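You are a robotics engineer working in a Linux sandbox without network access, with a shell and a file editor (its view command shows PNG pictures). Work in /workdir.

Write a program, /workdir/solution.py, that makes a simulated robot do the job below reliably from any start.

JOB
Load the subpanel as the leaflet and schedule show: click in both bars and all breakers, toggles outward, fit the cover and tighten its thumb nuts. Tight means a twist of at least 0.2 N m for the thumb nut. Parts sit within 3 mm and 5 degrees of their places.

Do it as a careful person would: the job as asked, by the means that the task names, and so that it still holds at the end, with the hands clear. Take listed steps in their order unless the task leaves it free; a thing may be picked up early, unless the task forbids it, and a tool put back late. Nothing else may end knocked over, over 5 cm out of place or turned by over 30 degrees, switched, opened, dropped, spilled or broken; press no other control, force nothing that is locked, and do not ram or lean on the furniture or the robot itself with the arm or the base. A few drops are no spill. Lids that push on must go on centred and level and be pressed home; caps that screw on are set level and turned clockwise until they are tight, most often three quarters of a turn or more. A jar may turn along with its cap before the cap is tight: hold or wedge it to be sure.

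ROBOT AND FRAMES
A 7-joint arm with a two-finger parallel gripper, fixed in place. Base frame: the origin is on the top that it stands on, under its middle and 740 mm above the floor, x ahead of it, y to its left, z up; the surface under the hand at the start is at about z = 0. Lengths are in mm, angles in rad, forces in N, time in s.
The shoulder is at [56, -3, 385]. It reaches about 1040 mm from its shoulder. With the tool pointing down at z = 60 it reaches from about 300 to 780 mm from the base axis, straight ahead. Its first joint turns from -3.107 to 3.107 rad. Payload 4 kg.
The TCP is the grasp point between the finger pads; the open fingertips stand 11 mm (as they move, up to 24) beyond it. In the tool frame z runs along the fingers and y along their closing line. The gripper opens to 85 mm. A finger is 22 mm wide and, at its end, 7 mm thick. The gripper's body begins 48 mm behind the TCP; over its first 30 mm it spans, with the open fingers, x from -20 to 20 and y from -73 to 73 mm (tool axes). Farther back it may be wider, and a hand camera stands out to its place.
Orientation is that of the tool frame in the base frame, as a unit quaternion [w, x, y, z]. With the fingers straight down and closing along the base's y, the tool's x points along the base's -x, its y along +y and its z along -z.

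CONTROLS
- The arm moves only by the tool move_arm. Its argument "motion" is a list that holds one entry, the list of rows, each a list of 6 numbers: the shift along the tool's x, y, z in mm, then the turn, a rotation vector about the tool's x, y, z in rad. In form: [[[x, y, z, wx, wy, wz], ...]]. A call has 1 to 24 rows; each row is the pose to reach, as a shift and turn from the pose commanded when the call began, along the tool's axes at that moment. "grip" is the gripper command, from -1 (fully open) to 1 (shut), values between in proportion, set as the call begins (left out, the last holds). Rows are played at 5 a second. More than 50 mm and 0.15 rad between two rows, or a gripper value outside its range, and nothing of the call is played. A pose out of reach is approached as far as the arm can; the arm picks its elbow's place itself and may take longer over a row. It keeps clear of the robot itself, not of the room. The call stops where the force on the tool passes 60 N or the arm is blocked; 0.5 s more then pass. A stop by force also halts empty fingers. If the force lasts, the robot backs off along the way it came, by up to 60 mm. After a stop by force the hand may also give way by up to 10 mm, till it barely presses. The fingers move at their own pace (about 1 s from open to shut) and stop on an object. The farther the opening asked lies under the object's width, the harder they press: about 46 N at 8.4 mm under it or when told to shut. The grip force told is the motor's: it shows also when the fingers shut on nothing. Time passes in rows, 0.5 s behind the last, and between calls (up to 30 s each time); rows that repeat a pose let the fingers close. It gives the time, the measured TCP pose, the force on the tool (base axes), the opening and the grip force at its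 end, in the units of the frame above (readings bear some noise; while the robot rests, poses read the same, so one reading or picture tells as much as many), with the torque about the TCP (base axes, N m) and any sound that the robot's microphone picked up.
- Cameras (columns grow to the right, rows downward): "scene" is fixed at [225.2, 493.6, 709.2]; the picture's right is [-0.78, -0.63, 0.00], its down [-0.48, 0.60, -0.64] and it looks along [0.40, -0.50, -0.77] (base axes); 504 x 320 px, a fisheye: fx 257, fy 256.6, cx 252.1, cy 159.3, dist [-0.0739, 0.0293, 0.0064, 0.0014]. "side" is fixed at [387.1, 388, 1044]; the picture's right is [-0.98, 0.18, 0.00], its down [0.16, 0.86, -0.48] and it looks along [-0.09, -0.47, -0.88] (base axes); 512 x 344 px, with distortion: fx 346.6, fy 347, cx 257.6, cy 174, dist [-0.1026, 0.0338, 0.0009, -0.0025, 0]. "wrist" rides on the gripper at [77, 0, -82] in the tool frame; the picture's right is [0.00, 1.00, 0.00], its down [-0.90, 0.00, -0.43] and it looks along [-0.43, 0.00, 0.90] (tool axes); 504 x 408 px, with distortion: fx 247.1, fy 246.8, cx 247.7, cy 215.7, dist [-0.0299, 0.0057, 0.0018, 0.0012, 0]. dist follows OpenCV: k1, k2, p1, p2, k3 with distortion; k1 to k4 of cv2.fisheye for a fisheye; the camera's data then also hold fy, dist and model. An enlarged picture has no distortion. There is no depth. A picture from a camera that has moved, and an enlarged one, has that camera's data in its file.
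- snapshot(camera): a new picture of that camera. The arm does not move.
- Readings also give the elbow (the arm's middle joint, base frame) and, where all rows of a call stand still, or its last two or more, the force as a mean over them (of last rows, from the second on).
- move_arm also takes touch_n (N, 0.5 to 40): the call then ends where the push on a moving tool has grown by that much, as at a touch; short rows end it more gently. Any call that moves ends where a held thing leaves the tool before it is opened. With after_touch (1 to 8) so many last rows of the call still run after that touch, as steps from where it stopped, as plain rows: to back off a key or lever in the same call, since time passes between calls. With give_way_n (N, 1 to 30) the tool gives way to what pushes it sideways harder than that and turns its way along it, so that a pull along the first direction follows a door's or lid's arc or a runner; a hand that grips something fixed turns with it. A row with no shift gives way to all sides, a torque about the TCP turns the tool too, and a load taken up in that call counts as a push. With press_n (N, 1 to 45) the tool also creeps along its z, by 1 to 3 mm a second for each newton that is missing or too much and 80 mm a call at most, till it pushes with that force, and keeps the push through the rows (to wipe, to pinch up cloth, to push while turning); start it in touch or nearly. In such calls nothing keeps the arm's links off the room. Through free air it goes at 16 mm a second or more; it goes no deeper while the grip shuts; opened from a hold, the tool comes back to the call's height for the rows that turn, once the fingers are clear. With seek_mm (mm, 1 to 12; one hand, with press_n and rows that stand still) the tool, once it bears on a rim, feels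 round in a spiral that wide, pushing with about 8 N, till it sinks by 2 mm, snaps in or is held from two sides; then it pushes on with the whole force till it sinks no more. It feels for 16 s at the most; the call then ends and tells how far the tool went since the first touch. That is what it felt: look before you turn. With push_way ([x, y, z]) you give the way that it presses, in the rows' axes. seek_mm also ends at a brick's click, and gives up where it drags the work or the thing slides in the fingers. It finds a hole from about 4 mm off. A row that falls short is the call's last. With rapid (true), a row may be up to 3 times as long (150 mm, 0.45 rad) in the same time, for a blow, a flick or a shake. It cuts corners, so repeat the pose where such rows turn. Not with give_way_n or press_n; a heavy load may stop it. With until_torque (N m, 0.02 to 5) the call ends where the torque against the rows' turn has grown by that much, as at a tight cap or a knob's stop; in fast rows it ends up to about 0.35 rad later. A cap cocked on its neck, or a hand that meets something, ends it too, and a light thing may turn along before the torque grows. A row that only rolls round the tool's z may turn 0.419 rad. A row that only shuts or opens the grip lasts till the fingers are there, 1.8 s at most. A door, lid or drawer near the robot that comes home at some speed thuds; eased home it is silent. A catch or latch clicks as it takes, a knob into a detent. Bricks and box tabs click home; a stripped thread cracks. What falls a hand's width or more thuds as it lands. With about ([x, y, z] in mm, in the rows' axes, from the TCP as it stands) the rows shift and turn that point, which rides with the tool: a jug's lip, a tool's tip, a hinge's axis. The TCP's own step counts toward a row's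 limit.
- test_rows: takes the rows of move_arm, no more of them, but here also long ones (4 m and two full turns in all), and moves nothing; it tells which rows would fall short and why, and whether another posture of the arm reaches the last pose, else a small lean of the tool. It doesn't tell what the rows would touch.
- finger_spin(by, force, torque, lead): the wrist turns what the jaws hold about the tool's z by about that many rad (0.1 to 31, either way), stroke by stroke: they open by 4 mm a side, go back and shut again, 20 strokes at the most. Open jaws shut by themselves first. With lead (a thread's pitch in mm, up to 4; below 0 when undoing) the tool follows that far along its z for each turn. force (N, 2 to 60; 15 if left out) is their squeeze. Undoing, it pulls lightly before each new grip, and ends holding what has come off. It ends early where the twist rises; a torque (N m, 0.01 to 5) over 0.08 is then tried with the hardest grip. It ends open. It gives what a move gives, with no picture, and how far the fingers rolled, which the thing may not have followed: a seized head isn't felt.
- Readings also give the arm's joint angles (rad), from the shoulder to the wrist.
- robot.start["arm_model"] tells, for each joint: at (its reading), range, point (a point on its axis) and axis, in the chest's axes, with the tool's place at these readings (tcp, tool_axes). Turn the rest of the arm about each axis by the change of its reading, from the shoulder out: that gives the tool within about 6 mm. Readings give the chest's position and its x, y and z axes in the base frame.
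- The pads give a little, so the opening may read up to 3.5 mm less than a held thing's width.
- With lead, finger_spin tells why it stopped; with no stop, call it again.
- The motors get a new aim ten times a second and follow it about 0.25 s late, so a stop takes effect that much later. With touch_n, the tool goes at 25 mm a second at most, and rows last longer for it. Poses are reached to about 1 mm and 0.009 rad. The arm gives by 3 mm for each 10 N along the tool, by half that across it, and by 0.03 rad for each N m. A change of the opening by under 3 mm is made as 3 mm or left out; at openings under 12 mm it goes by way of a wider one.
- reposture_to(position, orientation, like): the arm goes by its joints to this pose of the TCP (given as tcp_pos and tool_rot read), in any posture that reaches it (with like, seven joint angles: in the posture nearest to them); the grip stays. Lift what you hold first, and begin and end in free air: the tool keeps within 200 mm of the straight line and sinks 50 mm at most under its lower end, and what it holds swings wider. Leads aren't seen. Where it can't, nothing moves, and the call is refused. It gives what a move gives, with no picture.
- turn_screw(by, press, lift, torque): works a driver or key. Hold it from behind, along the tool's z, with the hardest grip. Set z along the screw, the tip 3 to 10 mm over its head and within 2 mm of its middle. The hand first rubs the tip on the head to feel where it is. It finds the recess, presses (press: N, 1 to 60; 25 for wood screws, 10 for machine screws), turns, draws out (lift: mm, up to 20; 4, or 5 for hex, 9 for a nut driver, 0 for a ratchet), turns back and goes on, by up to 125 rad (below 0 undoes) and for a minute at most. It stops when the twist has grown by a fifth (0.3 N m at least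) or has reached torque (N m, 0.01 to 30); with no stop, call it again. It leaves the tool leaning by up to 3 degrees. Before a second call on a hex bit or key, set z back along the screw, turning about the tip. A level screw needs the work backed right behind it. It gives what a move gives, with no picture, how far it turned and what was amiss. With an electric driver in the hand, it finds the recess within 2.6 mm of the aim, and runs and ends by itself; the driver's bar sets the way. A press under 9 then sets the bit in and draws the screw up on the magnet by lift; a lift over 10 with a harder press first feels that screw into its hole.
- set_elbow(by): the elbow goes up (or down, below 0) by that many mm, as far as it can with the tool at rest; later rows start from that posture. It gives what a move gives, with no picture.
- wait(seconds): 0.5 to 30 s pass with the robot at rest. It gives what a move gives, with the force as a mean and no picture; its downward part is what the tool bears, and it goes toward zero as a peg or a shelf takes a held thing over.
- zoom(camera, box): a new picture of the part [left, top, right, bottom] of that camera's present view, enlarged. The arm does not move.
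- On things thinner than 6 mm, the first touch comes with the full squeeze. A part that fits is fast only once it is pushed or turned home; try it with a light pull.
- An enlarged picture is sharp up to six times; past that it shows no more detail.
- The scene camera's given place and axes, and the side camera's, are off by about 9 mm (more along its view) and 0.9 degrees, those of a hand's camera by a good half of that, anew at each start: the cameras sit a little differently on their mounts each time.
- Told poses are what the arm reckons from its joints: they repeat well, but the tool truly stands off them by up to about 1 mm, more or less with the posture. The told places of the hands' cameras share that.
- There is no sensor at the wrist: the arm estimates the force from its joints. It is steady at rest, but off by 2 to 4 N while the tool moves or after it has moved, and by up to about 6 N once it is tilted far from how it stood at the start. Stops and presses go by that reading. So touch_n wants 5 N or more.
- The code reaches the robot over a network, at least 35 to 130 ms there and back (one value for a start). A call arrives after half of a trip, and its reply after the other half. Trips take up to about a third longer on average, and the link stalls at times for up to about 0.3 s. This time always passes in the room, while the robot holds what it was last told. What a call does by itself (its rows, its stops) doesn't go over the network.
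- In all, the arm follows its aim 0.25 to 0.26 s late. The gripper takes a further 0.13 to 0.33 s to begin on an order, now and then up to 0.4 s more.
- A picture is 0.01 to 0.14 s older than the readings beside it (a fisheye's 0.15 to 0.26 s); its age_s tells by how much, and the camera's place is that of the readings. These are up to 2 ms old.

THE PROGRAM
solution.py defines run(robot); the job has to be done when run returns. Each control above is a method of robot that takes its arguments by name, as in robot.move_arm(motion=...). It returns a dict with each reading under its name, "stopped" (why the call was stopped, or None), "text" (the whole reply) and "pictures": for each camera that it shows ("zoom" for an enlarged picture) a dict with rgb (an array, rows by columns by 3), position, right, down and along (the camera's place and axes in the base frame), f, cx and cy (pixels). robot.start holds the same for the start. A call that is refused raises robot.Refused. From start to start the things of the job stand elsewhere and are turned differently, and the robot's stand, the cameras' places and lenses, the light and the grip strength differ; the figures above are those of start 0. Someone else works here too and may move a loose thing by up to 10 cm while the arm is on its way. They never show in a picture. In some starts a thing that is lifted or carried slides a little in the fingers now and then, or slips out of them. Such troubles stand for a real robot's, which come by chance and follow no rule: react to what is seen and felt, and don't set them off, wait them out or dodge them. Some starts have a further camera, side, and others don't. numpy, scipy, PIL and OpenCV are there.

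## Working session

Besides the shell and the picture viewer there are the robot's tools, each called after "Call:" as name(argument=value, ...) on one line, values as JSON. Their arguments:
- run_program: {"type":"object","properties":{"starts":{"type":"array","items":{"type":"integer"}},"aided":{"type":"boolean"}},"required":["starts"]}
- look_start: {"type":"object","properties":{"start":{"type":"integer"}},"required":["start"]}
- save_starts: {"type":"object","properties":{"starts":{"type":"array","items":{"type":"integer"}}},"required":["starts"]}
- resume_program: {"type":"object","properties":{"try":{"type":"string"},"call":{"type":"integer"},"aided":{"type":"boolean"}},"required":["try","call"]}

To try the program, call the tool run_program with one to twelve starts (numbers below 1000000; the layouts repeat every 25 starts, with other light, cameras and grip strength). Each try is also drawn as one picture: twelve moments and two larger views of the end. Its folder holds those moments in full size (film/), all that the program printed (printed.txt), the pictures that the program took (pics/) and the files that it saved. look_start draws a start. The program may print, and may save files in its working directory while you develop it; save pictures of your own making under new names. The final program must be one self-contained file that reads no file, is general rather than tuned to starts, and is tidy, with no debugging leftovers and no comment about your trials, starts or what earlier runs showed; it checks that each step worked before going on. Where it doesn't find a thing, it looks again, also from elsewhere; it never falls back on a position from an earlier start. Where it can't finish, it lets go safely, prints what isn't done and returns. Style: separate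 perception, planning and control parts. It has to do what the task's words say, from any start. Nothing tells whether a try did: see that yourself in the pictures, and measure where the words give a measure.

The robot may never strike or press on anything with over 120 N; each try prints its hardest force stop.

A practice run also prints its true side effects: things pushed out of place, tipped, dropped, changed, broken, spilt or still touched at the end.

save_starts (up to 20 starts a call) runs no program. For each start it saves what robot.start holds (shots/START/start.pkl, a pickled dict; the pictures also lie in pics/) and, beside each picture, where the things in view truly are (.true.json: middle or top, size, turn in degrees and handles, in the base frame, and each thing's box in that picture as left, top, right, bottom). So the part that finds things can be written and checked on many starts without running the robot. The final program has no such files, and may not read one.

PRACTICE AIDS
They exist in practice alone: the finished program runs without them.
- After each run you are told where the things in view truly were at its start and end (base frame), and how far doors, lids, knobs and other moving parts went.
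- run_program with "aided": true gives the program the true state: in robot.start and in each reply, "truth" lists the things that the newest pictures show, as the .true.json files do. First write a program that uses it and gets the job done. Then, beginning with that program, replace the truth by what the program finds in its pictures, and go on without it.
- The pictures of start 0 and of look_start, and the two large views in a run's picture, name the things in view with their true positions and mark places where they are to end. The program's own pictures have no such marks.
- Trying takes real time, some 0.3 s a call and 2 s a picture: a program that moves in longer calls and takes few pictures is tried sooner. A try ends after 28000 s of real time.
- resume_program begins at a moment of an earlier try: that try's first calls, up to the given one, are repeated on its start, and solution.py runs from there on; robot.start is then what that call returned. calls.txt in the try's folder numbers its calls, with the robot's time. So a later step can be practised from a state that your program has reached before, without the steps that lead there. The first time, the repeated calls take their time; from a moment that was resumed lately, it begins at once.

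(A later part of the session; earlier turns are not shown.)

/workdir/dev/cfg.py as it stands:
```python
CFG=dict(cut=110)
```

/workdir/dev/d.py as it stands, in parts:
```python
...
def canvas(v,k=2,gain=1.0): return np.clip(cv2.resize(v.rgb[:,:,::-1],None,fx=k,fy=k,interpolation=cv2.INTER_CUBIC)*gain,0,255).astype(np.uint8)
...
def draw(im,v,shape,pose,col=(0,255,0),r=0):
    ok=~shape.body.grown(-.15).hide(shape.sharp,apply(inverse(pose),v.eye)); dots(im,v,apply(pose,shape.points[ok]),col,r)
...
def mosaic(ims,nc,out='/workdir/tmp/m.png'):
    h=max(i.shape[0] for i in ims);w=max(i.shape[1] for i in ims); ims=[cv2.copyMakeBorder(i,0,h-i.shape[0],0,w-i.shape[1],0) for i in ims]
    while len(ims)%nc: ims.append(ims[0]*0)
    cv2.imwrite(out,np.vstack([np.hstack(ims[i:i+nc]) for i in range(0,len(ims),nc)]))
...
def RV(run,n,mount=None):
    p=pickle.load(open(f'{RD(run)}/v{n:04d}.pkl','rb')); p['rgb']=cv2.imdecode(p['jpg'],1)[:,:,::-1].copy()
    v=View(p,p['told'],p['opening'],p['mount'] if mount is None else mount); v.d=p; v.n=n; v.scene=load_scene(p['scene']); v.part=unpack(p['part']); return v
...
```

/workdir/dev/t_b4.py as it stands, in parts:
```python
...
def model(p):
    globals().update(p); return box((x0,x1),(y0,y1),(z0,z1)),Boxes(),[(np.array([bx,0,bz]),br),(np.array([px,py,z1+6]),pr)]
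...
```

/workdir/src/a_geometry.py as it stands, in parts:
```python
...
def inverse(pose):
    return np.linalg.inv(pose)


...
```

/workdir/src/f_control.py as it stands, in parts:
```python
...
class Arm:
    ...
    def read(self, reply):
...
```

```bash
cd /workdir && cat dev/harness.py dev/tail.py dev/ed.py dev/lg.sh dev/build.py
```

```text
CFG = {}
exec(open('/workdir/dev/cfg.py').read())
_run = run
DEV = dict(calls=0, t=0.0, pic=0, depth=0)
def s6(T): return np.r_[T[:3, 3], np.degrees(rotvec(T))].round(1)
def log(*a): LOG.write(f"{DEV['calls']:4d} {DEV['t']:6.0f} " + ' '.join(str(x) for x in a) + '\n')
class Spy:
    def __init__(s, robot): s._r = robot; s.start = robot.start; s.Refused = robot.Refused
    def __getattr__(s, name):
        f = getattr(s._r, name)
        def call(**kw):
            try: r = f(**kw)
            except s.Refused as e: log('REFUSED', name, e); raise
            DEV['calls'] += 1; DEV['t'] = r.get('time', DEV['t'])
            if 'truth' in r: DEV['truth'] = r['truth']
            if 'tcp_pos' in r and name not in ('snapshot', 'zoom'):
                extra = [l[:170] for l in r['text'].split('\n') if not l.startswith(('time', 'tcp_pos', 'tool_rot', 'ft_force', 'torque', 'opening', 'finger_force', 'joint', 'elbow', 'chest', 'mean f'))]
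                extra = [l.replace('out of reach, approached as far as the arm can:','OOR').replace("the force on the tool changed by as much as was asked; the commanded pose now lies on the row's line, as far along as the tool got", 'touch') for l in extra]
                o = {k: (np.round(v, 2) if k != 'push_way' else '') for k, v in kw.items() if k != 'motion'}
                log('   .', name if name != 'move_arm' else len(kw['motion'][0]), *[f'{k}={v}' for k, v in o.items()], 'p', np.array(r['tcp_pos']), 'F', np.array(r['ft_force']), 'Tz', r['torque'][2], 'op', r['opening'], 'q', np.array(r['joint angles']).round(1), 'el', round(r['elbow'][2]), *extra)
            return r
        return call
def pack(p): return dict(model=MODELS.index(p.model), pose=p.pose, score=p.score, misfits={KINDS.index(k): v for k, v in p.misfits.items()}, grain=p.grain, screws=p.screws)
def unpack(d): return Part(MODELS[d['model']], d['pose'], d['score'], {KINDS[k]: v for k, v in d['misfits'].items()}, d['grain'], d['screws'])
def dump_scene(sc):
    return sc and dict(table=sc.table, panel=sc.panel, boards={(0 if k is LEAFLET else 1): v for k, v in sc.boards.items()}, loose=[pack(p) for p in sc.loose], fitted=[pack(p) for p in sc.fitted])
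def load_scene(d):
    sc = Scene(d['table']); sc.panel = d['panel']; sc.boards = {(LEAFLET, SCHEDULE_BOARD)[k]: v for k, v in d['boards'].items()}
    sc.loose = [unpack(p) for p in d['loose']]; sc.fitted = [unpack(p) for p in d['fitted']]; return sc
def desc(p, sc=None):
    if p is None: return 'None'
    up = 'xyz'[abs(p.pose[2, :3]).argmax()]; up = ('+' if p.pose[2, 'xyz'.index(up)] > 0 else '-') + up
    m = sorted(p.misfits.values())
    return f"<{p.kind.name[:9]} {p.middle.round().astype(int)} {up} s={p.score:.2f} g={p.grain:.1f}" + (f" mis={m[0]:.2f}/{m[1]:.2f}" if len(m) > 1 else f" scr={p.screws:.1f}" if p.model in BARS else '') + '>'
def wrap(cls, name, before=None, after=None):
    f = getattr(cls, name)
    def g(self, *a, **k):
        if before: log(name, before(self, *a, **k))
        t = time.process_time(); r = f(self, *a, **k)
        if after: log(name, '->', after(self, r, *a, **k), f'cpu={time.process_time() - t:.1f}')
        return r
    setattr(cls, name, g)
def install_spies():
    global fit
    view0 = Arm.view
    def view(self, picture):
        v = view0(self, picture); n = DEV['calls']; v.n = n
        d = {k: x for k, x in picture.items() if k != 'rgb'}; job = DEV.get('job')
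        d.update(jpg=cv2.imencode('.jpg', picture['rgb'][:, :, ::-1], [cv2.IMWRITE_JPEG_QUALITY, 96, cv2.IMWRITE_JPEG_SAMPLING_FACTOR, cv2.IMWRITE_JPEG_SAMPLING_FACTOR_444])[1], told=v.told, opening=self.opening, mount=self.mount, truth=DEV.get('truth'),
                 held=self.held and (self.held.pose, self.held.width), scene=job and dump_scene(job.scene), part=job and job.part and pack(job.part), step=DEV.get('step'))
        pickle.dump(d, open(f'v{n:04d}.pkl', 'wb')); log('   pic', 'zoom' if 'dist' not in picture else 'wide'); return v
    Arm.view = view
    fit0 = fit
    def fit(shape, pose, views, ways, reach, blockers=Boxes()):
        r = fit0(shape, pose, views, ways, reach, blockers); who = sys._getframe(1).f_code.co_name
        if who not in ('judge', 'score_part', 'fit_in_hand', 'calibrate', 'find_boards', '<listcomp>', '<genexpr>'): log('   fit', who, f's={r.score:.2f} seen={r.seen:.2f}', s6(inverse(pose) @ r.pose))
        return r
    global fit_in_hand
    fih = fit_in_hand
    def fit_in_hand(shape, grip, up, view, blockers):
        r, slid = fih(shape, grip, up, view, blockers); pose = view.tool @ inverse(grip.pose)
        log('   in_hand', f's={r.score:.2f} seen={r.seen:.2f} w={r.weight:.0f}', s6(shift(-shape.middle) @ inverse(pose) @ r.pose @ shift(shape.middle)), 'SLID' * bool(slid)); return r, slid
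    def save(self, place):
        k = PLACES.index(place); DEV['step'] = k
        pickle.dump(dict(scene=dump_scene(self.scene), mount=self.arm.mount, offs=self.arm.camera_offsets, lens=self.arm.lens_picture, calls=DEV['calls']), open(f'state{k:02d}.pkl', 'wb'))
        if k >= CFG.get('stop', 99): raise Missing('dev stop')
        return f'===== {k} {place.kind.name} {place.where}'
    wrap(Job, 'fill', save)
    wrap(Scout, 'survey', None, lambda s, r: f'{len(s.scene.boards)} boards\n' + '\n'.join(desc(p) for p in s.scene.loose))
    wrap(Scout, 'measure_panel', None, lambda s, r, *a: (r, s6(s.arm.mount), r and s6(s.scene.panel)))
    wrap(Scout, 'inspect', lambda s, p: desc(p), lambda s, r, p: desc(r))
    wrap(Scout, 'tour', lambda s, *a: '')
    wrap(Scene, 'track', None, lambda s, r, v: 'gone ' + ' '.join(desc(p) for p in r))
    wrap(Scene, 'search', None, lambda s, r, *a, **k: len(s.loose))
    tilt = lambda T: round(np.degrees(np.arccos(np.clip(-T[2, 2], -1, 1))))
    wrap(Job, 'pick_up', lambda s, p, *a: desc(p), lambda s, r, *a: f'w={s.arm.held.width:.0f} tilt={tilt(s.arm.tool)}')
    wrap(Job, 'carry', None, lambda s, r, *a: f'place={r[1]} tilt={tilt(s.arm.tool)}')
    wrap(Job, 'twist', None, lambda s, r, nut, g, length, od: f'{r} len={length} od={od} z={s.arm.tool[2,3]:.1f}')
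    for n in ('set_down', 'install', 'recover'): wrap(Job, n, lambda s, *a: '')
    wrap(Job, 'let_go', lambda s, *a, **k: f'snaps={s.arm.snaps} pops={s.arm.pops}')
    err0 = Setback.__init__
    def err(self, *a):
        if a and a[0] != 'no clear route': log('SETBACK', *a)
        else: log('   noroute')
        err0(self, *a)
    Setback.__init__ = err
def run(robot):
    global LOG
    globals()['print'] = lambda *a: (log('PRINT', *a), sys.stdout.write(' '.join(map(str, a))[:CFG.get('cut', 150)] + '\n'))
    LOG = open('log.txt', 'w', buffering=1); install_spies(); t0 = time.time()
    init0 = Job.__init__
    def init(self, arm): init0(self, arm); DEV['job'] = self; arm.lens_picture = robot.start['pictures']['wrist']
    Job.__init__ = init
    if 'resume' in CFG:
        folder, k = CFG['resume']; st = pickle.load(open(f'/workdir/runs/{folder}/state{k:02d}.pkl', 'rb')); DEV['calls'] = st['calls']
        robot.start['pictures'] = {'wrist': st['lens']}
        def survey(self): self.scene = load_scene(st['scene']); self.arm.mount = st['mount']; self.arm.camera_offsets = st['offs']
        Scout.survey = survey
        fill0 = Job.complete; Job.complete = lambda self, place: fill0(self, place) if PLACES.index(place) >= k else None
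    if 'skip' in CFG:
        fill1 = Job.complete; Job.complete = lambda self, place: fill1(self, place) if PLACES.index(place) not in CFG['skip'] else None
    try: _run(Spy(robot))
    except Exception: log(traceback.format_exc()); print('CRASH', traceback.format_exc()[-500:])
    print(f"step {DEV.get('step')} t={DEV['t']:.0f} real={time.time() - t0:.0f}")
# ---------------- development harness ----------------
import sys, time, pickle, os, traceback, glob
np.set_printoptions(precision=2, suppress=True, linewidth=220)
exec(open('/workdir/dev/harness.py').read())
def sub(f,a,b,n=1):
    f='/workdir/'+f if '/' in f else __import__('glob').glob(f'/workdir/src/{f}_*.py')[0]
    s=open(f).read(); assert s.count(a)>=1,(f,a); assert n!=1 or s.count(a)==1,(f,a,s.count(a)); open(f,'w').write(s.replace(a,b))
def between(f,a,b,new):
    f='/workdir/'+f if '/' in f else __import__('glob').glob(f'/workdir/src/{f}_*.py')[0]
    s=open(f).read(); assert s.count(a)==1,(a,s.count(a)); i=s.index(a); j=s.index(b,i+1) if b else len(s); open(f,'w').write(s[:i]+new+s[j:])
#!/bin/bash
# usage: lg.sh run [from_call] [to_call] [all]
f=$(ls -d /workdir/runs/$1* | head -1)/log.txt
awk -v a=${2:-0} -v b=${3:-99999} '/^ *[0-9]+ +[0-9]+ /{n=$1} n>=a && n<=b' $f | grep -v " pic " | if [ -z "$4" ]; then grep -v "^ *[0-9]* *[0-9]*    \. \|track -> gone  cpu\|search ->"; else cat; fi | sed 's/  */ /g' | cut -c1-${W:-190}
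import glob,sys
def source(upto='z'):
    return ''.join(open(f).read() for f in sorted(glob.glob('/workdir/src/?_*.py')) if f.split('/')[-1][0]<=upto)
def load(g,upto='z'):
    for f in sorted(glob.glob('/workdir/src/?_*.py')):
        if f.split('/')[-1][0]<=upto: exec(compile(open(f).read(),f,'exec'),g)
if __name__=='__main__':
    s=source().rstrip()+'\n'
    if len(sys.argv)>1: s+='\n\n'+open(sys.argv[1]).read()
    open('/workdir/solution.py','w').write(s); compile(s,'solution.py','exec'); print(len(s.split('\n')),'lines')
```

```bash
cd /workdir && ls -d runs/031* && ls runs/031_start29 | grep -v '^v0' | head -40 && cat runs/031_start29/printed.txt | head -30; cat dev/d.py | head -80
```

```text
runs/031_start2
runs/031_start29
runs/031_start3
runs/031_start35
runs/031_start36
runs/031_start46
runs/031_start49
runs/031_start5
calls.txt
film
film.png
log.txt
pics
printed.txt
solution.py
state00.pkl
state01.pkl
state02.pkl
state03.pkl
state04.pkl
state05.pkl
state06.pkl
state07.pkl
state08.pkl
state09.pkl
state10.pkl
state11.pkl
v1004.pkl
v1015.pkl
v1016.pkl
v1020.pkl
v1028.pkl
v1030.pkl
v1032.pkl
v1039.pkl
v1040.pkl
v1042.pkl
v1044.pkl
v1047.pkl
v1049.pkl
v1052.pkl
v1056.pkl
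v1058.pkl
v1060.pkl
v1062.pkl
v1064.pkl
v1066.pkl
v1068.pkl
15 A breaker, left column, place 2: it is no longer where it was; trying again
15 A breaker, left column, place 2: the fingers met something; trying again
ground fault breaker, left column, place 6: the fingers met something; trying again
ground fault breaker, left column, place 6: the fingers met something; trying again
ground fault breaker, left column, place 6: the fingers met something; trying again
ground fault breaker, left column, place 6: the hand cannot get there; trying again
20 A breaker, right column, place 3: it could not be turned the right way; trying again
20 A breaker, right column, place 3: it could not be turned the right way; trying again
20 A breaker, right column, place 3: it could not be turned the right way; trying again
range breaker, right column, place 4: it cannot be made out in the fingers; trying again
Stopped: no range breaker is to be seen. Not done: range breaker (right column, place 4); arc fault breaker (r
step 11 t=2163 real=2311
import sys,pickle,glob,json,time; sys.path.insert(0,'/workdir/dev')
import build; build.load(globals())
from layouts import things as truth_things
np.set_printoptions(precision=2,suppress=True,linewidth=200)
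STARTS=sorted(int(d.split('/')[-1]) for d in glob.glob('/workdir/data/*'))
def LV(f,mount=np.eye(4)):
    p=pickle.load(open(f if f.endswith('.pkl') else f+'.pkl','rb')); T=np.eye(4); T[:3,:3]=p['rot'];T[:3,3]=p['tcp']
    v=View(p,frame(p['position'],np.array(p['right']),p['along']),p['opening'],mount); v.read=T; return v
def views(s,pat,mount=np.eye(4)): return [LV(f,mount) for f in sorted(glob.glob(f'/workdir/data/{s}/{pat}.pkl'))]
def true_pose(s,name):
    t=[t for t in truth_things(s) if t['name']==name][0]; return shift(*t['centre'][:2],0)@turn(Z,t['yaw'])
def canvas(v,k=2,gain=1.0): return np.clip(cv2.resize(v.rgb[:,:,::-1],None,fx=k,fy=k,interpolation=cv2.INTER_CUBIC)*gain,0,255).astype(np.uint8)
def dots(im,v,P,col=(0,255,0),r=0):
    k=im.shape[1]/v.size[0]
    for u,w in np.round((v.project(P)+.5)*k-.5).astype(int):
        if 0<=u<im.shape[1] and 0<=w<im.shape[0]: im[max(w-r,0):w+r+1,max(u-r,0):u+r+1]=col
def draw(im,v,shape,pose,col=(0,255,0),r=0):
    ok=~shape.body.grown(-.15).hide(shape.sharp,apply(inverse(pose),v.eye)); dots(im,v,apply(pose,shape.points[ok]),col,r)
def wire(im,v,B,col=(0,255,255)):
    C=B.corners().reshape(-1,8,3)
    for c in C:
        for i in range(8):
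            for b in (1,2,4):
                if not i&b: dots(im,v,np.linspace(c[i],c[i|b],int(np.linalg.norm(c[i]-c[i|b])*2)+2),col)
def mosaic(ims,nc,out='/workdir/tmp/m.png'):
    h=max(i.shape[0] for i in ims);w=max(i.shape[1] for i in ims); ims=[cv2.copyMakeBorder(i,0,h-i.shape[0],0,w-i.shape[1],0) for i in ims]
    while len(ims)%nc: ims.append(ims[0]*0)
    cv2.imwrite(out,np.vstack([np.hstack(ims[i:i+nc]) for i in range(0,len(ims),nc)]))
def show6(T): return np.r_[T[:3,3],np.degrees(rotvec(T))]
def unpack(d): return d and Part(MODELS[d['model']], d['pose'], d['score'], {KINDS[k]: v for k, v in d['misfits'].items()}, d['grain'], d['screws'])
def load_scene(d):
    if not d: return None
    sc = Scene(d['table']); sc.panel = d['panel']; sc.boards = {(LEAFLET, SCHEDULE_BOARD)[k]: v for k, v in d['boards'].items()}
    sc.loose = [unpack(p) for p in d['loose']]; sc.fitted = [unpack(p) for p in d['fitted']]; return sc
def RD(run): return sorted(glob.glob(f"/workdir/runs/{run}*"),key=len)[0]
def RV(run,n,mount=None):
    p=pickle.load(open(f'{RD(run)}/v{n:04d}.pkl','rb')); p['rgb']=cv2.imdecode(p['jpg'],1)[:,:,::-1].copy()
    v=View(p,p['told'],p['opening'],p['mount'] if mount is None else mount); v.d=p; v.n=n; v.scene=load_scene(p['scene']); v.part=unpack(p['part']); return v
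def RVS(run,a=0,b=9999,mount=None): return [RV(run,n,mount) for n in sorted(int(f[-8:-4]) for f in glob.glob(RD(run)+'/v*.pkl')) if a<=n<=b]
def RS(run,k):
    st=pickle.load(open(f'{RD(run)}/state{k:02d}.pkl','rb')); return load_scene(st['scene']),st
def desc(p):
    if p is None: return 'None'
    up = 'xyz'[abs(p.pose[2, :3]).argmax()]; up = ('+' if p.pose[2, 'xyz'.index(up)] > 0 else '-') + up
    m = sorted(p.misfits.values())
    return f"<{p.kind.name[:9]} {p.middle.round().astype(int)} {up} s={p.score:.2f} g={p.grain:.1f}" + (f" mis={m[0]:.2f}/{m[1]:.2f}" if len(m) > 1 else f" scr={p.screws:.1f}" if p.model in BARS else '') + '>'
def overlay(v,sc,k=2,gain=1.0):
    im=canvas(v,k,gain)
    for p in sc.loose+sc.fitted: draw(im,v,p.model.shape,p.pose,(0,255,0) if p in sc.loose else (255,255,0))
    return im
```

```bash
cd /workdir && cat src/a_geometry.py
```

```text
"""Loads the subpanel: both bars, twelve breakers, the cover and its two thumb nuts.

The file has five parts: geometry, the job's things, perception, planning and control.
Lengths are in mm. A pose is a 4 x 4 matrix in the base frame unless said otherwise.
"""
import itertools
from contextlib import suppress
from dataclasses import dataclass, field, replace
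from functools import lru_cache

import cv2
import numpy as np
from scipy.sparse.csgraph import dijkstra
from scipy.spatial.transform import Rotation

# ======================================================================================
# Geometry
# ======================================================================================

X, Y, Z = np.eye(3)
SAME = np.eye(4)


def unit(v):
    v = np.asarray(v, float)
    return v / (np.linalg.norm(v, axis=-1, keepdims=True) + 1e-12)


def shift(*offset):
    pose = np.eye(4)
    pose[:3, 3] = np.ravel(offset)
    return pose


def twist(rotvec):
    pose = np.eye(4)
    pose[:3, :3] = cv2.Rodrigues(np.asarray(rotvec, float))[0]
    return pose


def turn(axis, degrees):
    return twist(unit(axis) * np.radians(degrees))


def frame(origin, x_axis, z_axis):
    """The pose with this z axis whose x axis is as near to the given one as can be."""
    z = unit(z_axis)
    x = unit(x_axis - z * np.dot(x_axis, z))
    pose = shift(origin)
    pose[:3, :3] = np.column_stack([x, np.cross(z, x), z])
    return pose


def about(point, motion):
    """The motion carried out about a point instead of the origin."""
    return shift(point) @ motion @ shift(-np.asarray(point))


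def inverse(pose):
    return np.linalg.inv(pose)


def apply(pose, points):
    return np.asarray(points, float) @ pose[:3, :3].T + pose[:3, 3]


def rotvec(pose):
    return Rotation.from_matrix(pose[..., :3, :3]).as_rotvec()


def difference(a, b):
    """Distance (mm) and angle (degrees) between two poses."""
    return np.linalg.norm(a[:3, 3] - b[:3, 3]), np.degrees(np.linalg.norm(rotvec(inverse(a) @ b)))


def blend(a, b, share):
    pose = a @ twist(share * rotvec(inverse(a) @ b))
    pose[:3, 3] = a[:3, 3] + share * (b[:3, 3] - a[:3, 3])
    return pose


def heading(degrees):
    return np.array([np.cos(np.radians(degrees)), np.sin(np.radians(degrees)), 0.0])


def bearing(v):
    return np.degrees(np.arctan2(v[1], v[0]))


CUBE = np.array(list(itertools.product((-1.0, 1.0), repeat=3)))


class Boxes:
    """A solid made of boxes, each with its middle, half sizes and axes."""

    def __init__(self, middle=(), half=(), axes=None):
        self.middle = np.reshape(middle, (-1, 3)).astype(float)
        self.half = np.reshape(half, (-1, 3)).astype(float)
        self.axes = np.tile(np.eye(3), (len(self), 1, 1)) if axes is None else axes

    def __len__(self):
        return len(self.middle)

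    def __getitem__(self, which):
        return Boxes(self.middle[which], self.half[which], self.axes[which].reshape(-1, 3, 3))

    def __add__(self, other):
        return Boxes(np.vstack([self.middle, other.middle]), np.vstack([self.half, other.half]),
                     np.vstack([self.axes, other.axes]))

    def at(self, pose):
        return Boxes(apply(pose, self.middle), self.half, pose[:3, :3] @ self.axes)

    def grown(self, margin):
        return Boxes(self.middle, self.half + margin, self.axes)

    def corners(self):
        offsets = (CUBE * self.half[:, None]) @ self.axes.transpose(0, 2, 1)
        return (self.middle[:, None] + offsets).reshape(-1, 3)

    def faces(self, share):
        """Nine points on the middle part of each face, and the face's normal at each."""
        spots = np.array([np.roll([side, a, b], axis) for axis in range(3) for side in (-1, 1)
                          for a in (-share, 0, share) for b in (-share, 0, share)])
        normals = np.trunc(spots) @ self.axes.transpose(0, 2, 1)
        points = self.middle[:, None] + (spots * self.half[:, None]) @ self.axes.transpose(0, 2, 1) + 0.2 * normals
        return points.reshape(-1, 3), normals.reshape(-1, 3)

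    def local(self, points):
        """Points (p, 3) in each box's own frame: (boxes, 3, p)."""
        return self.axes.transpose(0, 2, 1) @ (points.T - self.middle[..., None])

    def distance(self, points):
        """Distance of each point from each box: (boxes, p)."""
        return np.linalg.norm(np.maximum(abs(self.local(points)) - self.half[..., None], 0), axis=1)

    def pierced(self, starts, ends):
        """How far along each line it last leaves the solid, as a share of the line; 0 if it misses."""
        start = self.local(starts)
        way = self.local(ends) - start + 1e-9
        centre, spread = -start / way, self.half[..., None] / abs(way)
        enter, leave = (centre - spread).max(1), (centre + spread).min(1)
        return np.where((enter < leave) & (enter < 1), leave, 0).max(0, initial=0)

    def hide(self, points, eye):
        """Tells for each point whether the solid lies between it and the eye."""
        return self.pierced(points, eye[None]) > 0

    def top(self, points):
        """How high the solid reaches above each point."""
        return 2000 * self.pierced(points, points + 2000 * Z)

    def gaps(self, poses, other, enough=30.0):
        """Gap of this solid at each pose to another solid, up to `enough`; below 0 they overlap."""
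        poses = np.reshape(poses, (-1, 4, 4))
        if len(poses) > 200:
            return np.concatenate([self.gaps(poses[k:k + 200], other, enough) for k in range(0, len(poses), 200)])
        result = np.full(len(poses), float(enough))
        middle = self.middle @ poses[:, :3, :3].transpose(0, 2, 1) + poses[:, None, :3, 3]
        reach = np.linalg.norm(self.half, axis=1) + enough
        low, high = (middle - reach[:, None]).min((0, 1)), (middle + reach[:, None]).max((0, 1))
        extent = (abs(other.axes) @ other.half[:, :, None])[..., 0]
        other = other[((other.middle + extent > low) & (other.middle - extent < high)).all(1)]
        if not len(other):
            return result
        near = other.distance(middle.reshape(-1, 3)).reshape(len(other), len(poses), -1) < reach
        j, n, i = np.nonzero(near)
        back = other.axes[j].transpose(0, 2, 1)
        offset = (back @ (middle[n, i] - other.middle[j])[..., None])[..., 0]
        axes = back @ poses[n, :3, :3] @ self.axes[i]
        np.minimum.at(result, n, separation(offset, axes, self.half[i], other.half[j], enough))
        return result


def separation(offset, axes, half, fixed_half, enough):
    """Separating-axis gap of pairs of boxes; the first is given in the frame of the second."""
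    size = abs(axes)
    gap = np.maximum(
        (abs(offset) - fixed_half - np.einsum('nij,nj->ni', size, half)).max(1),
        (abs(np.einsum('nij,ni->nj', axes, offset)) - half - np.einsum('nij,ni->nj', size, fixed_half)).max(1))
    close = gap < enough
    t, r, s, a, b = offset[close, :, None], axes[close], size[close], fixed_half[close, :, None], half[close, None]
    p, q = [1, 2, 0], [2, 0, 1]
    crossed = (abs(t[:, q] * r[:, p] - t[:, p] * r[:, q]) - a[:, p] * s[:, q] - a[:, q] * s[:, p]
               - b[:, :, p] * s[:, :, q] - b[:, :, q] * s[:, :, p])
    sine = np.sqrt(np.maximum(1 - r * r, 1e-9))
    gap[close] = np.maximum(gap[close], np.where(sine > 0.05, crossed / sine, -np.inf).max((1, 2)))
    return gap


def box(x, y, z):
    """One box from its three spans; a single number stands for a span about zero."""
    spans = np.array([(-s, s) if np.isscalar(s) else s for s in (x, y, z)], float)
    return Boxes(spans.mean(1), abs(spans[:, 1] - spans[:, 0]) / 2)


def solid(*parts):
    return sum(parts, Boxes())


def mirrored(boxes, axis):
    """The solid together with its mirror image across the plane normal to an axis."""
    flip = np.diag(1 - 2 * axis)
    return boxes + Boxes(boxes.middle @ flip, boxes.half, flip @ boxes.axes @ flip)
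```

```bash
cd /workdir && grep -n "=====\|SETBACK" runs/031_start29/log.txt | cut -c1-120 | tail -32; W=150 dev/lg.sh 031_start29 1300 | tail -40
```

```text
89:  66    135 fill ===== 0 neutral bar left holder
185: 133    274 fill ===== 1 ground bar right holder
290: 209    412 fill ===== 2 dryer breaker left column, place 1
358: 257    494 fill ===== 3 15 A breaker left column, place 2
371: 263    506 SETBACK it is no longer where it was
388: 271    518 SETBACK the fingers met something
447: 308    582 fill ===== 4 ground fault breaker left column, place 3
509: 350    656 fill ===== 5 15 A breaker left column, place 4
592: 406    753 fill ===== 6 15 A breaker left column, place 5
724: 503    928 fill ===== 7 ground fault breaker left column, place 6
741: 513    942 SETBACK the fingers met something
761: 524    961 SETBACK the fingers met something
778: 532    973 SETBACK the fingers met something
809: 543    989 SETBACK the hand cannot get there
822: 543    989 SETBACK the hand cannot get there
833: 543    989 SETBACK the hand cannot get there
906: 594   1089 fill ===== 8 20 A breaker right column, place 1
947: 622   1133 fill ===== 9 arc fault breaker right column, place 2
1010: 665   1209 fill ===== 10 20 A breaker right column, place 3
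1155: 761   1379 SETBACK it could not be turned the right way
1298: 852   1526 SETBACK it could not be turned the right way
1438: 940   1670 SETBACK it could not be turned the right way
1553:1013   1785 fill ===== 11 range breaker right column, place 4
1577:1028   1815 SETBACK it cannot be made out in the fingers
1583:1030   1820 SETBACK it cannot be made out in the fingers
1587:1032   1824 SETBACK it cannot be made out in the fingers
1781:1194   2150 SETBACK no range breaker is to be seen
```

```bash
cd /workdir && W=200 dev/lg.sh 031_start29 1013 1045 all | tail -42; python - <<'E'
exec(open('dev/d.py').read())
ims=[]
for n in (1020,1028,1030,1032,1039,1040):
    v=RV('031_start29',n); im=canvas(v,1)
    if v.part and v.d['held']: draw(im,v,v.part.model.shape,v.tool@inverse(v.d['held'][0]))
    ims.append(im)
mosaic(ims,3)
E
```

```text
1016 1789 track -> gone cpu=0.0
1016 1789 search -> 6 cpu=5.3
1016 1789 inspect -> <range bre [493 777 25] +y s=0.65 g=0.4 mis=0.23/2.09> cpu=5.4
1016 1789 pick_up <range bre [493 777 25] +y s=0.65 g=0.4 mis=0.23/2.09>
1017 1797 . 1 grip=-1.0 p [458.7 693.5 164.8] F [0.7 0. 1. ] Tz 0.19 op 85.2 q [ 0.9 1.1 -0.2 1.1 0.1 0.4 -0.2] el 586
1018 1800 . 10 p [493.6 733.6 58.4] F [ 0.9 -1.1 0.2] Tz 0.49 op 85.2 q [ 0.6 1.5 -0.8 0.8 0.5 0.3 0.9] el 414
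1019 1803 . set_elbow by=300 p [493.2 734. 59.1] F [ 1.7 -1.7 0.2] Tz 0.34 op 85.2 q [ 0.8 1.4 -0.3 0.9 -0.7 0.3 1.6] el 459 OOR row 1
1020 1803 fit take s=0.74 seen=0.42 [-0.6 -0.4 -0.2 0.1 -0.2 -0. ]
1021 1804 . 1 p [494.4 734.4 59.3] F [ 1.6 -2.7 0. ] Tz 0.34 op 85.2 q [ 0.8 1.4 -0.3 0.9 -0.7 0.4 1.6] el 458
1022 1806 . 8 touch_n=12 p [495.9 758.9 33.9] F [ 0.8 -2.7 -0.2] Tz 0.44 op 85.2 q [ 0.8 1.5 -0.2 0.7 -0.7 0.4 1.5] el 418
1023 1807 . 1 p [496.6 760.2 34.9] F [ 0.3 -2. -0.2] Tz 0.38 op 85.2 q [ 0.8 1.5 -0.2 0.7 -0.7 0.4 1.5] el 417
1024 1808 . 1 p [497.4 758.8 34.7] F [ 1. -0.9 -0.5] Tz 0.46 op 85.2 q [ 0.8 1.5 -0.2 0.7 -0.7 0.4 1.5] el 419
1025 1810 . 1 grip=1.0 p [496.8 759.1 35.2] F [ 2.2 -2. -0.3] Tz 0.49 op 83.1 q [ 0.8 1.5 -0.2 0.7 -0.7 0.4 1.5] el 420
1026 1811 . 3 p [496.9 759.1 54.2] F [ 0.8 -0.6 -2.9] Tz 0.13 op 83.1 q [ 0.8 1.4 -0.2 0.7 -0.7 0.4 1.5] el 437
1026 1811 pick_up -> w=76 tilt=46 cpu=0.2
1027 1815 . 20 p [284.7 528.4 60.1] F [ 1.8 -4. -4.5] Tz -0.3 op 83.1 q [ 0.8 1.5 -0.2 0.6 -0.4 1.6 2.4] el 434
1028 1815 in_hand s=0.23 seen=0.30 w=-78 [ 0.2 7.1 5. -21. 0.2 -0.1] SLID
1028 1815 SETBACK it cannot be made out in the fingers
1028 1815 PRINT range breaker, right column, place 4: it cannot be made out in the fingers; trying again
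1028 1815 recover 
1029 1820 . 5 p [184.8 527.6 60.1] F [ 0.8 -1.3 -3.1] Tz -0.05 op 83.1 q [ 0.9 1.3 -0.3 1. -0.4 1.3 2.3] el 491
1030 1820 in_hand s=0.22 seen=0.28 w=-90 [ 0. 5. 3.7 -15.6 0.3 -0.1] SLID
1030 1820 SETBACK it cannot be made out in the fingers
1031 1824 . 2 p [184.8 527.6 60.4] F [ 1. -1.1 -3. ] Tz -0.04 op 83.1 q [ 0.9 1.3 -0.3 1. -0.4 1.3 2.3] el 492
1032 1824 in_hand s=0.22 seen=0.27 w=-79 [ -0.1 4. 3.5 -14.4 0.3 -0. ] SLID
1032 1824 SETBACK it cannot be made out in the fingers
1033 1826 . 3 p [184.6 527.8 100.7] F [ 0.4 -0.8 -2.6] Tz -0.19 op 83.1 q [ 0.9 1.2 -0.3 1.1 -0.4 1.3 2.3] el 523
1034 1828 . 2 p [184.7 527.5 60.5] F [ 3.1 -2.8 -5.9] Tz -0.18 op 83.1 q [ 0.9 1.3 -0.3 1. -0.4 1.3 2.4] el 492
1034 1828 set_down 
1035 1829 . 1 p [185. 527.4 60.2] F [ 3. -2.9 -6.2] Tz -0.14 op 83.1 q [ 0.9 1.3 -0.3 1. -0.4 1.3 2.4] el 492
1036 1831 . 10 touch_n=8 p [184.7 528.1 41.4] F [ 1.4 -1.6 -2. ] Tz -0.06 op 83.1 q [ 0.9 1.4 -0.3 1. -0.4 1.3 2.4] el 477 stopped in row 9: touch
1036 1831 let_go snaps=11 pops=0
1037 1833 . 3 p [209.3 528.4 66.2] F [-0.1 -1.6 -2.6] Tz -0.11 op 83.1 q [ 0.9 1.3 -0.3 1. -0.4 1.3 2.3] el 485
1037 1833 inspect <range bre [166 528 25] +y s=0.65 g=0.4 mis=0.23/2.09>
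1038 1835 . 8 p [207. 501.6 184.2] F [ 1.6 0. -3.8] Tz 0.03 op 83.1 q [ 1.1 0.7 -0. 1.6 -0.4 0.8 1.8] el 697
1040 1835 track -> gone <range bre [166 528 25] +y s=0.65 g=0.4 mis=0.23/2.09> cpu=0.1
1040 1835 search -> 5 cpu=1.9
1040 1835 inspect -> None cpu=2.1
1040 1835 tour 
1041 1839 . 7 p [282.1 485.6 219.1] F [ 1.9 -1.5 -4.6] Tz 0.07 op 83.1 q [ 0.8 0.8 0.1 1.4 -0.7 1.2 1.4] el 673
1043 1842 . 8 p [517.3 487.3 240.2] F [ 0.3 -1.8 -2.8] Tz 0.13 op 83.1 q [ 0.8 1.1 0.4 0.7 -0.7 1.5 0.3] el 589
1045 1846 . 13 p [429.6 -27.8 247.1] F [ 1.3 0.3 -1.2] Tz -0.02 op 83.1 q [ 0.6 0.6 0.9 1.9 -0.4 1. 0.3] el 739
```

View /workdir/tmp/m.png

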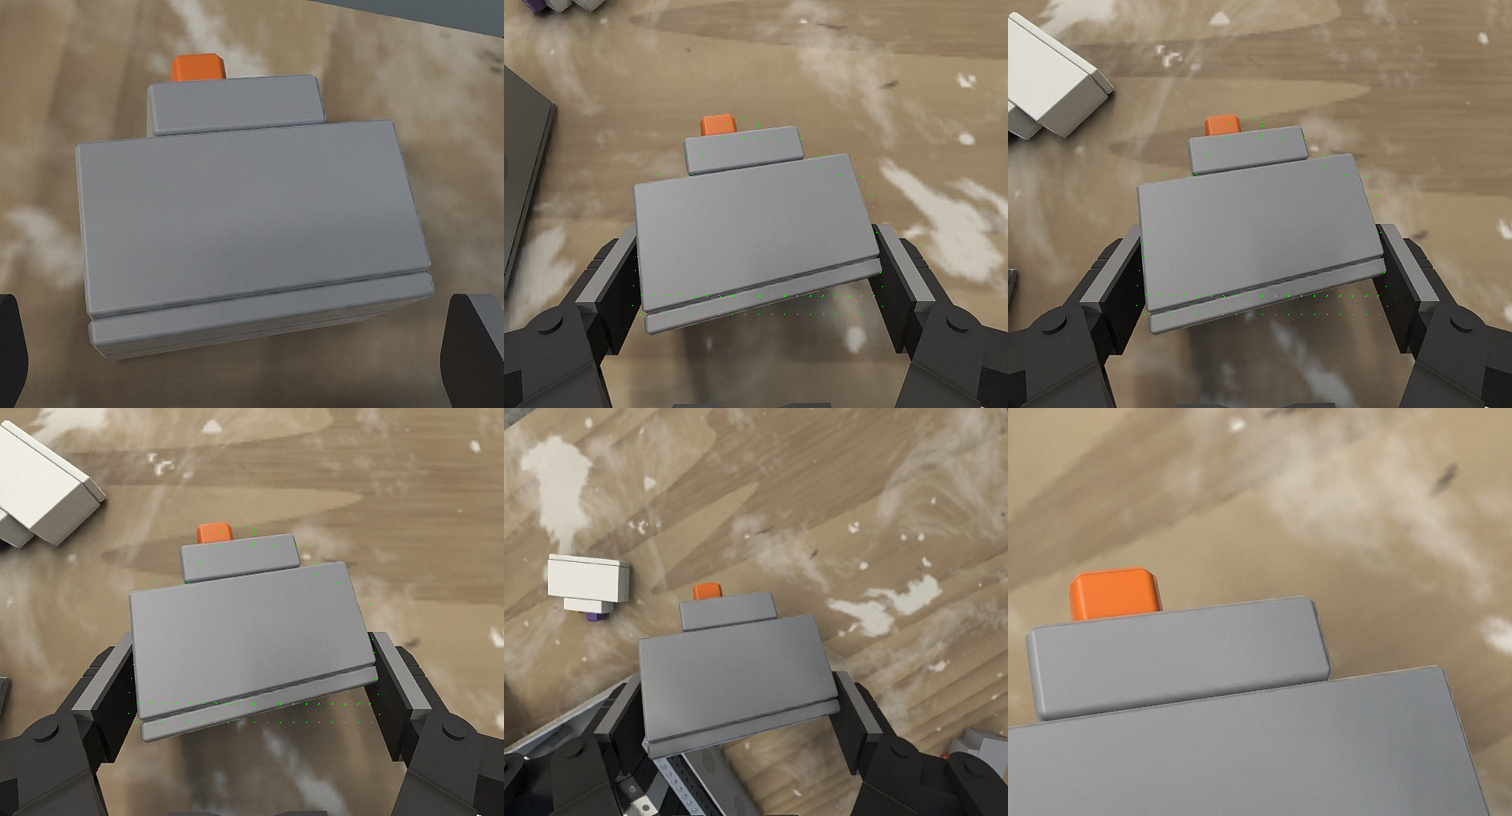

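```bash
cd /workdir && cat dev/t_skew.py; echo ------; cat dev/t_skew2.py; echo -----; cat dev/t_nut2.py; grep -n "does not go in" runs/031_start5/log.txt | head
```

```text
from d import *
from t_scene import NAMES
def case(run,k,add=None):
    sc,_=RS(run,0)
    if add is not None:
        t=[t for t in truth_things(int(run.split('start')[1])) if t['name']==add][0]; K=NAMES[add]; m=K.model
        sc.loose.append(Part(m,shift(*t['centre'][:2],0)@turn(Z,t['yaw'])@m.rests(m.lying)[1],1,{K:0}))
    for pl in PLACES[:k+1]:
        c=[p for p in sc.loose if p.kind is pl.kind]
        if not c: continue
        p=min(c,key=lambda p:grip_costs(p.pose,p.model.grips,sc.solids(p)).min())
        if pl is PLACES[k]: return sc,p
        sc.loose.remove(p); p.pose=sc.panel@pl.pose; sc.fitted.append(p)
CASES=[case('030_start21',0),case('030_start4',7),case('030_start4',11,'range breaker'),case('030_start11',7),case('030_start10',4),case('030_start10',7)]
if __name__=='__main__':
  for sc,p in CASES:
    print(desc(p),'plain',grip_costs(p.pose,p.model.grips,sc.solids(p)).min().round(1))
    for ax,ang in [(Z,a) for a in (-24,-16,-8,8,16,24)]+[(X,a) for a in (-14,-7,7,14)]:
        G=[]
        for g in p.model.grips:
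            s=abs(np.sin(np.radians(ang))); extra=22*s
            T=g.pose@about((fingertip(g.width)-7)*Z,turn(ax,ang))
            low=fingers(int(min(85,g.width+12+extra))).at(p.pose@T).corners()[:,2].min(); low=min(low,fingers(int(g.width)).at(p.pose@T).corners()[:,2].min())
            lift=max(0,1.5-low); G.append(Grip(inverse(p.pose)@shift(lift*Z)@p.pose@T,round(g.width+extra),g.drawback)); G[-1].lift=lift; G[-1].w=g.width
        c=grip_costs(p.pose,G,sc.solids(p))[0]; k=c.argmin()
        if np.isfinite(c[k]): print('   ','XYZ'[ax.argmax()],ang,np.isfinite(c).sum(),c[k].round(1),G[k].w,'lift',round(G[k].lift,1),'tilt',round(np.degrees(np.arccos(-(p.pose@G[k].pose)[2,2]))))
------
from t_skew import *
from t_plan import chain
for (sc,p),k in zip(CASES,(0,7,11,7,4,7)):
    t=time.time(); tr=Transfer(sc,p,PLACES[k]); G=tr.grips(p.pose); print(desc(p),len(G),[(g.width,g.square is not None) for g in G[:3]],round(time.time()-t,1))
    g=G[0]; print(tr.targets(g.square or g)[0][1], len(tr.targets(g.square or g)))
    try: r=plan_route(overlook(0),p.pose@g.pose@shift(-APPROACH*Z),hand(g.opening()),sc.solids()); print('route',len(r))
    except Setback as e: print(e)
    h=g.square or g; body=hand(int(h.width))+p.model.shape.body.at(inverse(h.pose))
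    try: r=plan_route(shift(20*Z)@p.pose@g.pose,shift(25*Z)@tr.targets(h)[0][0]@h.pose,body,sc.solids(p)); print('route',len(r))
    except Setback as e: print(e)
-----
from d import *
for run in ['031_start36','031_start3','031_start5','031_start49']:
    sc,st=RS(run,16); sc.loose=[]
    for pl in PLACES[-2:]:
        nut=sc.panel@pl.pose; obs=solid(sc.solids(without=sc.fitted[-1]) if pl is PLACES[-2] else sc.solids()); out=[]
        for h in (3.5,6):
          for tilt in range(0,46,5):
            g=tilted_grips(25,h,[tilt],[0]); out.append(f"{tilt}:"+'/'.join(str(longest_stroke(nut,x,obs)[1]) for x in g))
          out.append('\n     ')
        g=tilted_grips(25,3.5,[20],[0]); fr='/'.join(str(longest_stroke(nut,x,Boxes())[1]) for x in g)
        print(run,pl.where,round(np.linalg.norm(nut[:2,3]-SHOULDER[:2])),'free20',fr,'\n     ',*out[:-1])
302: 230    420 SETBACK it does not go in
303: 230    420 PRINT ground bar, right holder: it does not go in; trying again
1200: 827   1469 SETBACK it does not go in
1201: 827   1469 PRINT range breaker, right column, place 4: it does not go in; trying again
```

```bash
cd /workdir && W=130 dev/lg.sh 031_start5 186 204 all | grep -v "^.*\. 1 p" | cut -c1-125; echo ...; W=130 dev/lg.sh 031_start5 230 262 | cut -c1-125; echo; W=130 dev/lg.sh 031_start5 780 860 | cut -c1-125;  W=130 dev/lg.sh 031_start5 785 827 all | grep touch_n | cut -c1-100
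```

```text
 191 383 . 3 touch_n=8.0 p [319.5 -13. 71.7] F [1.3 1.9 1.7] Tz 0.1 op 13.9 q [ 0.1 0.9 0.2 2. -0.2 0.8 0.3] el 640 stopped i
 197 389 . 4 touch_n=8.0 p [320.2 -12.8 71.8] F [0.1 0.6 0.8] Tz 0.07 op 13.9 q [ 0.1 0.9 0.2 2. -0.2 0.8 0.3] el 640 stopped
 202 393 . 4 touch_n=8.0 p [319.5 -12.7 71.5] F [0. 0.1 1.3] Tz -0.06 op 13.9 q [ 0.1 0.9 0.2 2. -0.2 0.8 0.2] el 640 stopped
...
 230 420 SETBACK it does not go in
 230 420 PRINT ground bar, right holder: it does not go in; trying again
 230 420 recover 
 233 428 in_hand s=0.67 seen=0.48 w=187 [ 0.5 0.1 -0.5 -0. 0.1 0. ] 
 233 428 carry -> place=False tilt=30 cpu=0.4
 233 428 set_down 
 235 433 let_go snaps=1 pops=0
 237 435 inspect <ground ba [ 447 -161 9] +z s=0.76 g=0.2 scr=1.0>
 240 439 inspect -> <ground ba [ 447 -161 9] +z s=0.52 g=0.3 scr=2.0> cpu=1.3
 240 439 pick_up <ground ba [ 447 -161 9] +z s=0.52 g=0.3 scr=2.0>
 243 448 fit take s=0.86 seen=0.95 [ 0.3 1.9 -0. -0. 0. -0.2]
 248 455 pick_up -> w=14 tilt=15 cpu=0.1
 250 459 in_hand s=0.77 seen=0.68 w=254 [ 0.5 -0. 0.3 -0. 0. -0.3] 
 250 459 carry -> place=True tilt=15 cpu=0.5
 250 459 install 
 250 459 fit install s=0.68 seen=0.30 [-0.1 1.8 -0.6 0.1 -0.1 -0.2]
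 255 467 let_go snaps=2 pops=0
 259 471 fill ===== 2 dryer breaker left column, place 1
 259 471 inspect <dryer bre [406 423 34] +z s=0.34 g=1.3 mis=0.41/1.99>

 827 1469 SETBACK it does not go in
 827 1469 PRINT range breaker, right column, place 4: it does not go in; trying again
 827 1469 recover 
 830 1478 in_hand s=0.63 seen=0.40 w=346 [-0.3 -2.2 -0.9 -3.3 -0.2 -0.2] SLID
 832 1480 in_hand s=0.62 seen=0.40 w=353 [-0. 0.1 -0. -0. -0. -0. ] 
 832 1480 carry -> place=False tilt=12 cpu=2.9
 832 1480 set_down 
 834 1485 let_go snaps=11 pops=0
 836 1488 inspect <range bre [395 379 34] +z s=0.54 g=0.4 mis=0.27/1.63>
 839 1490 inspect -> <range bre [395 381 34] +z s=0.56 g=0.4 mis=0.45/1.46> cpu=2.6
 839 1490 pick_up <range bre [395 381 34] +z s=0.56 g=0.4 mis=0.45/1.46>
 841 1496 fit take s=0.67 seen=0.48 [-0.2 -1.1 -0.4 -0. -0. -0. ]
 846 1503 pick_up -> w=42 tilt=8 cpu=0.1
 848 1509 in_hand s=0.53 seen=0.40 w=231 [-0.7 0.2 0.3 -0. -0. -0.1] 
 848 1509 carry -> place=True tilt=8 cpu=1.6
 848 1509 install 
 848 1509 fit install s=0.63 seen=0.11 [ 0.6 -0.2 -0.3 0. -0. 0.2]
 854 1520 let_go snaps=12 pops=0
 857 1524 fill ===== 12 arc fault breaker right column, place 5
 857 1524 inspect <arc fault [140 326 12] +y s=0.66 g=0.4 mis=0.21/0.60>
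 789 1433 . 3 touch_n=8.0 p [303. 58.6 89.9] F [ 0.3 0.3 -1.8] Tz 0.02 op 41.9 q [-0. 0.8 -0.3 2.2 0
 794 1438 . 4 touch_n=8.0 p [303.9 58. 90.2] F [-2.2 0.9 -0.3] Tz -0.03 op 41.9 q [-0.1 0.8 -0.3 2.2
 800 1443 . 4 touch_n=8.0 p [304. 57.8 90.2] F [-3.7 2.7 -1.1] Tz -0.01 op 41.9 q [-0.1 0.8 -0.3 2.2
 804 1447 . 4 touch_n=8.0 p [303.6 58.4 89.8] F [-2.7 1.5 -2. ] Tz -0.01 op 41.9 q [-0. 0.8 -0.3 2.3
 810 1453 . 4 touch_n=8.0 p [303. 58.1 90.1] F [-0.7 0.9 -0.9] Tz -0.07 op 41.9 q [-0. 0.8 -0.3 2.3 
 815 1458 . 3 touch_n=8.0 p [302.2 59. 90.4] F [ 0.1 -2.8 -1.7] Tz -0.02 op 41.9 q [-0. 0.8 -0.3 2.2
 819 1461 . 3 touch_n=8.0 p [303.9 58.3 89.9] F [-1.6 -0.5 -2.9] Tz -0.12 op 41.9 q [-0. 0.8 -0.3 2.
 825 1467 . 4 touch_n=8.0 p [303.9 59.3 89.8] F [-0.7 -3. -3.2] Tz -0.07 op 41.9 q [-0. 0.8 -0.3 2.2
```

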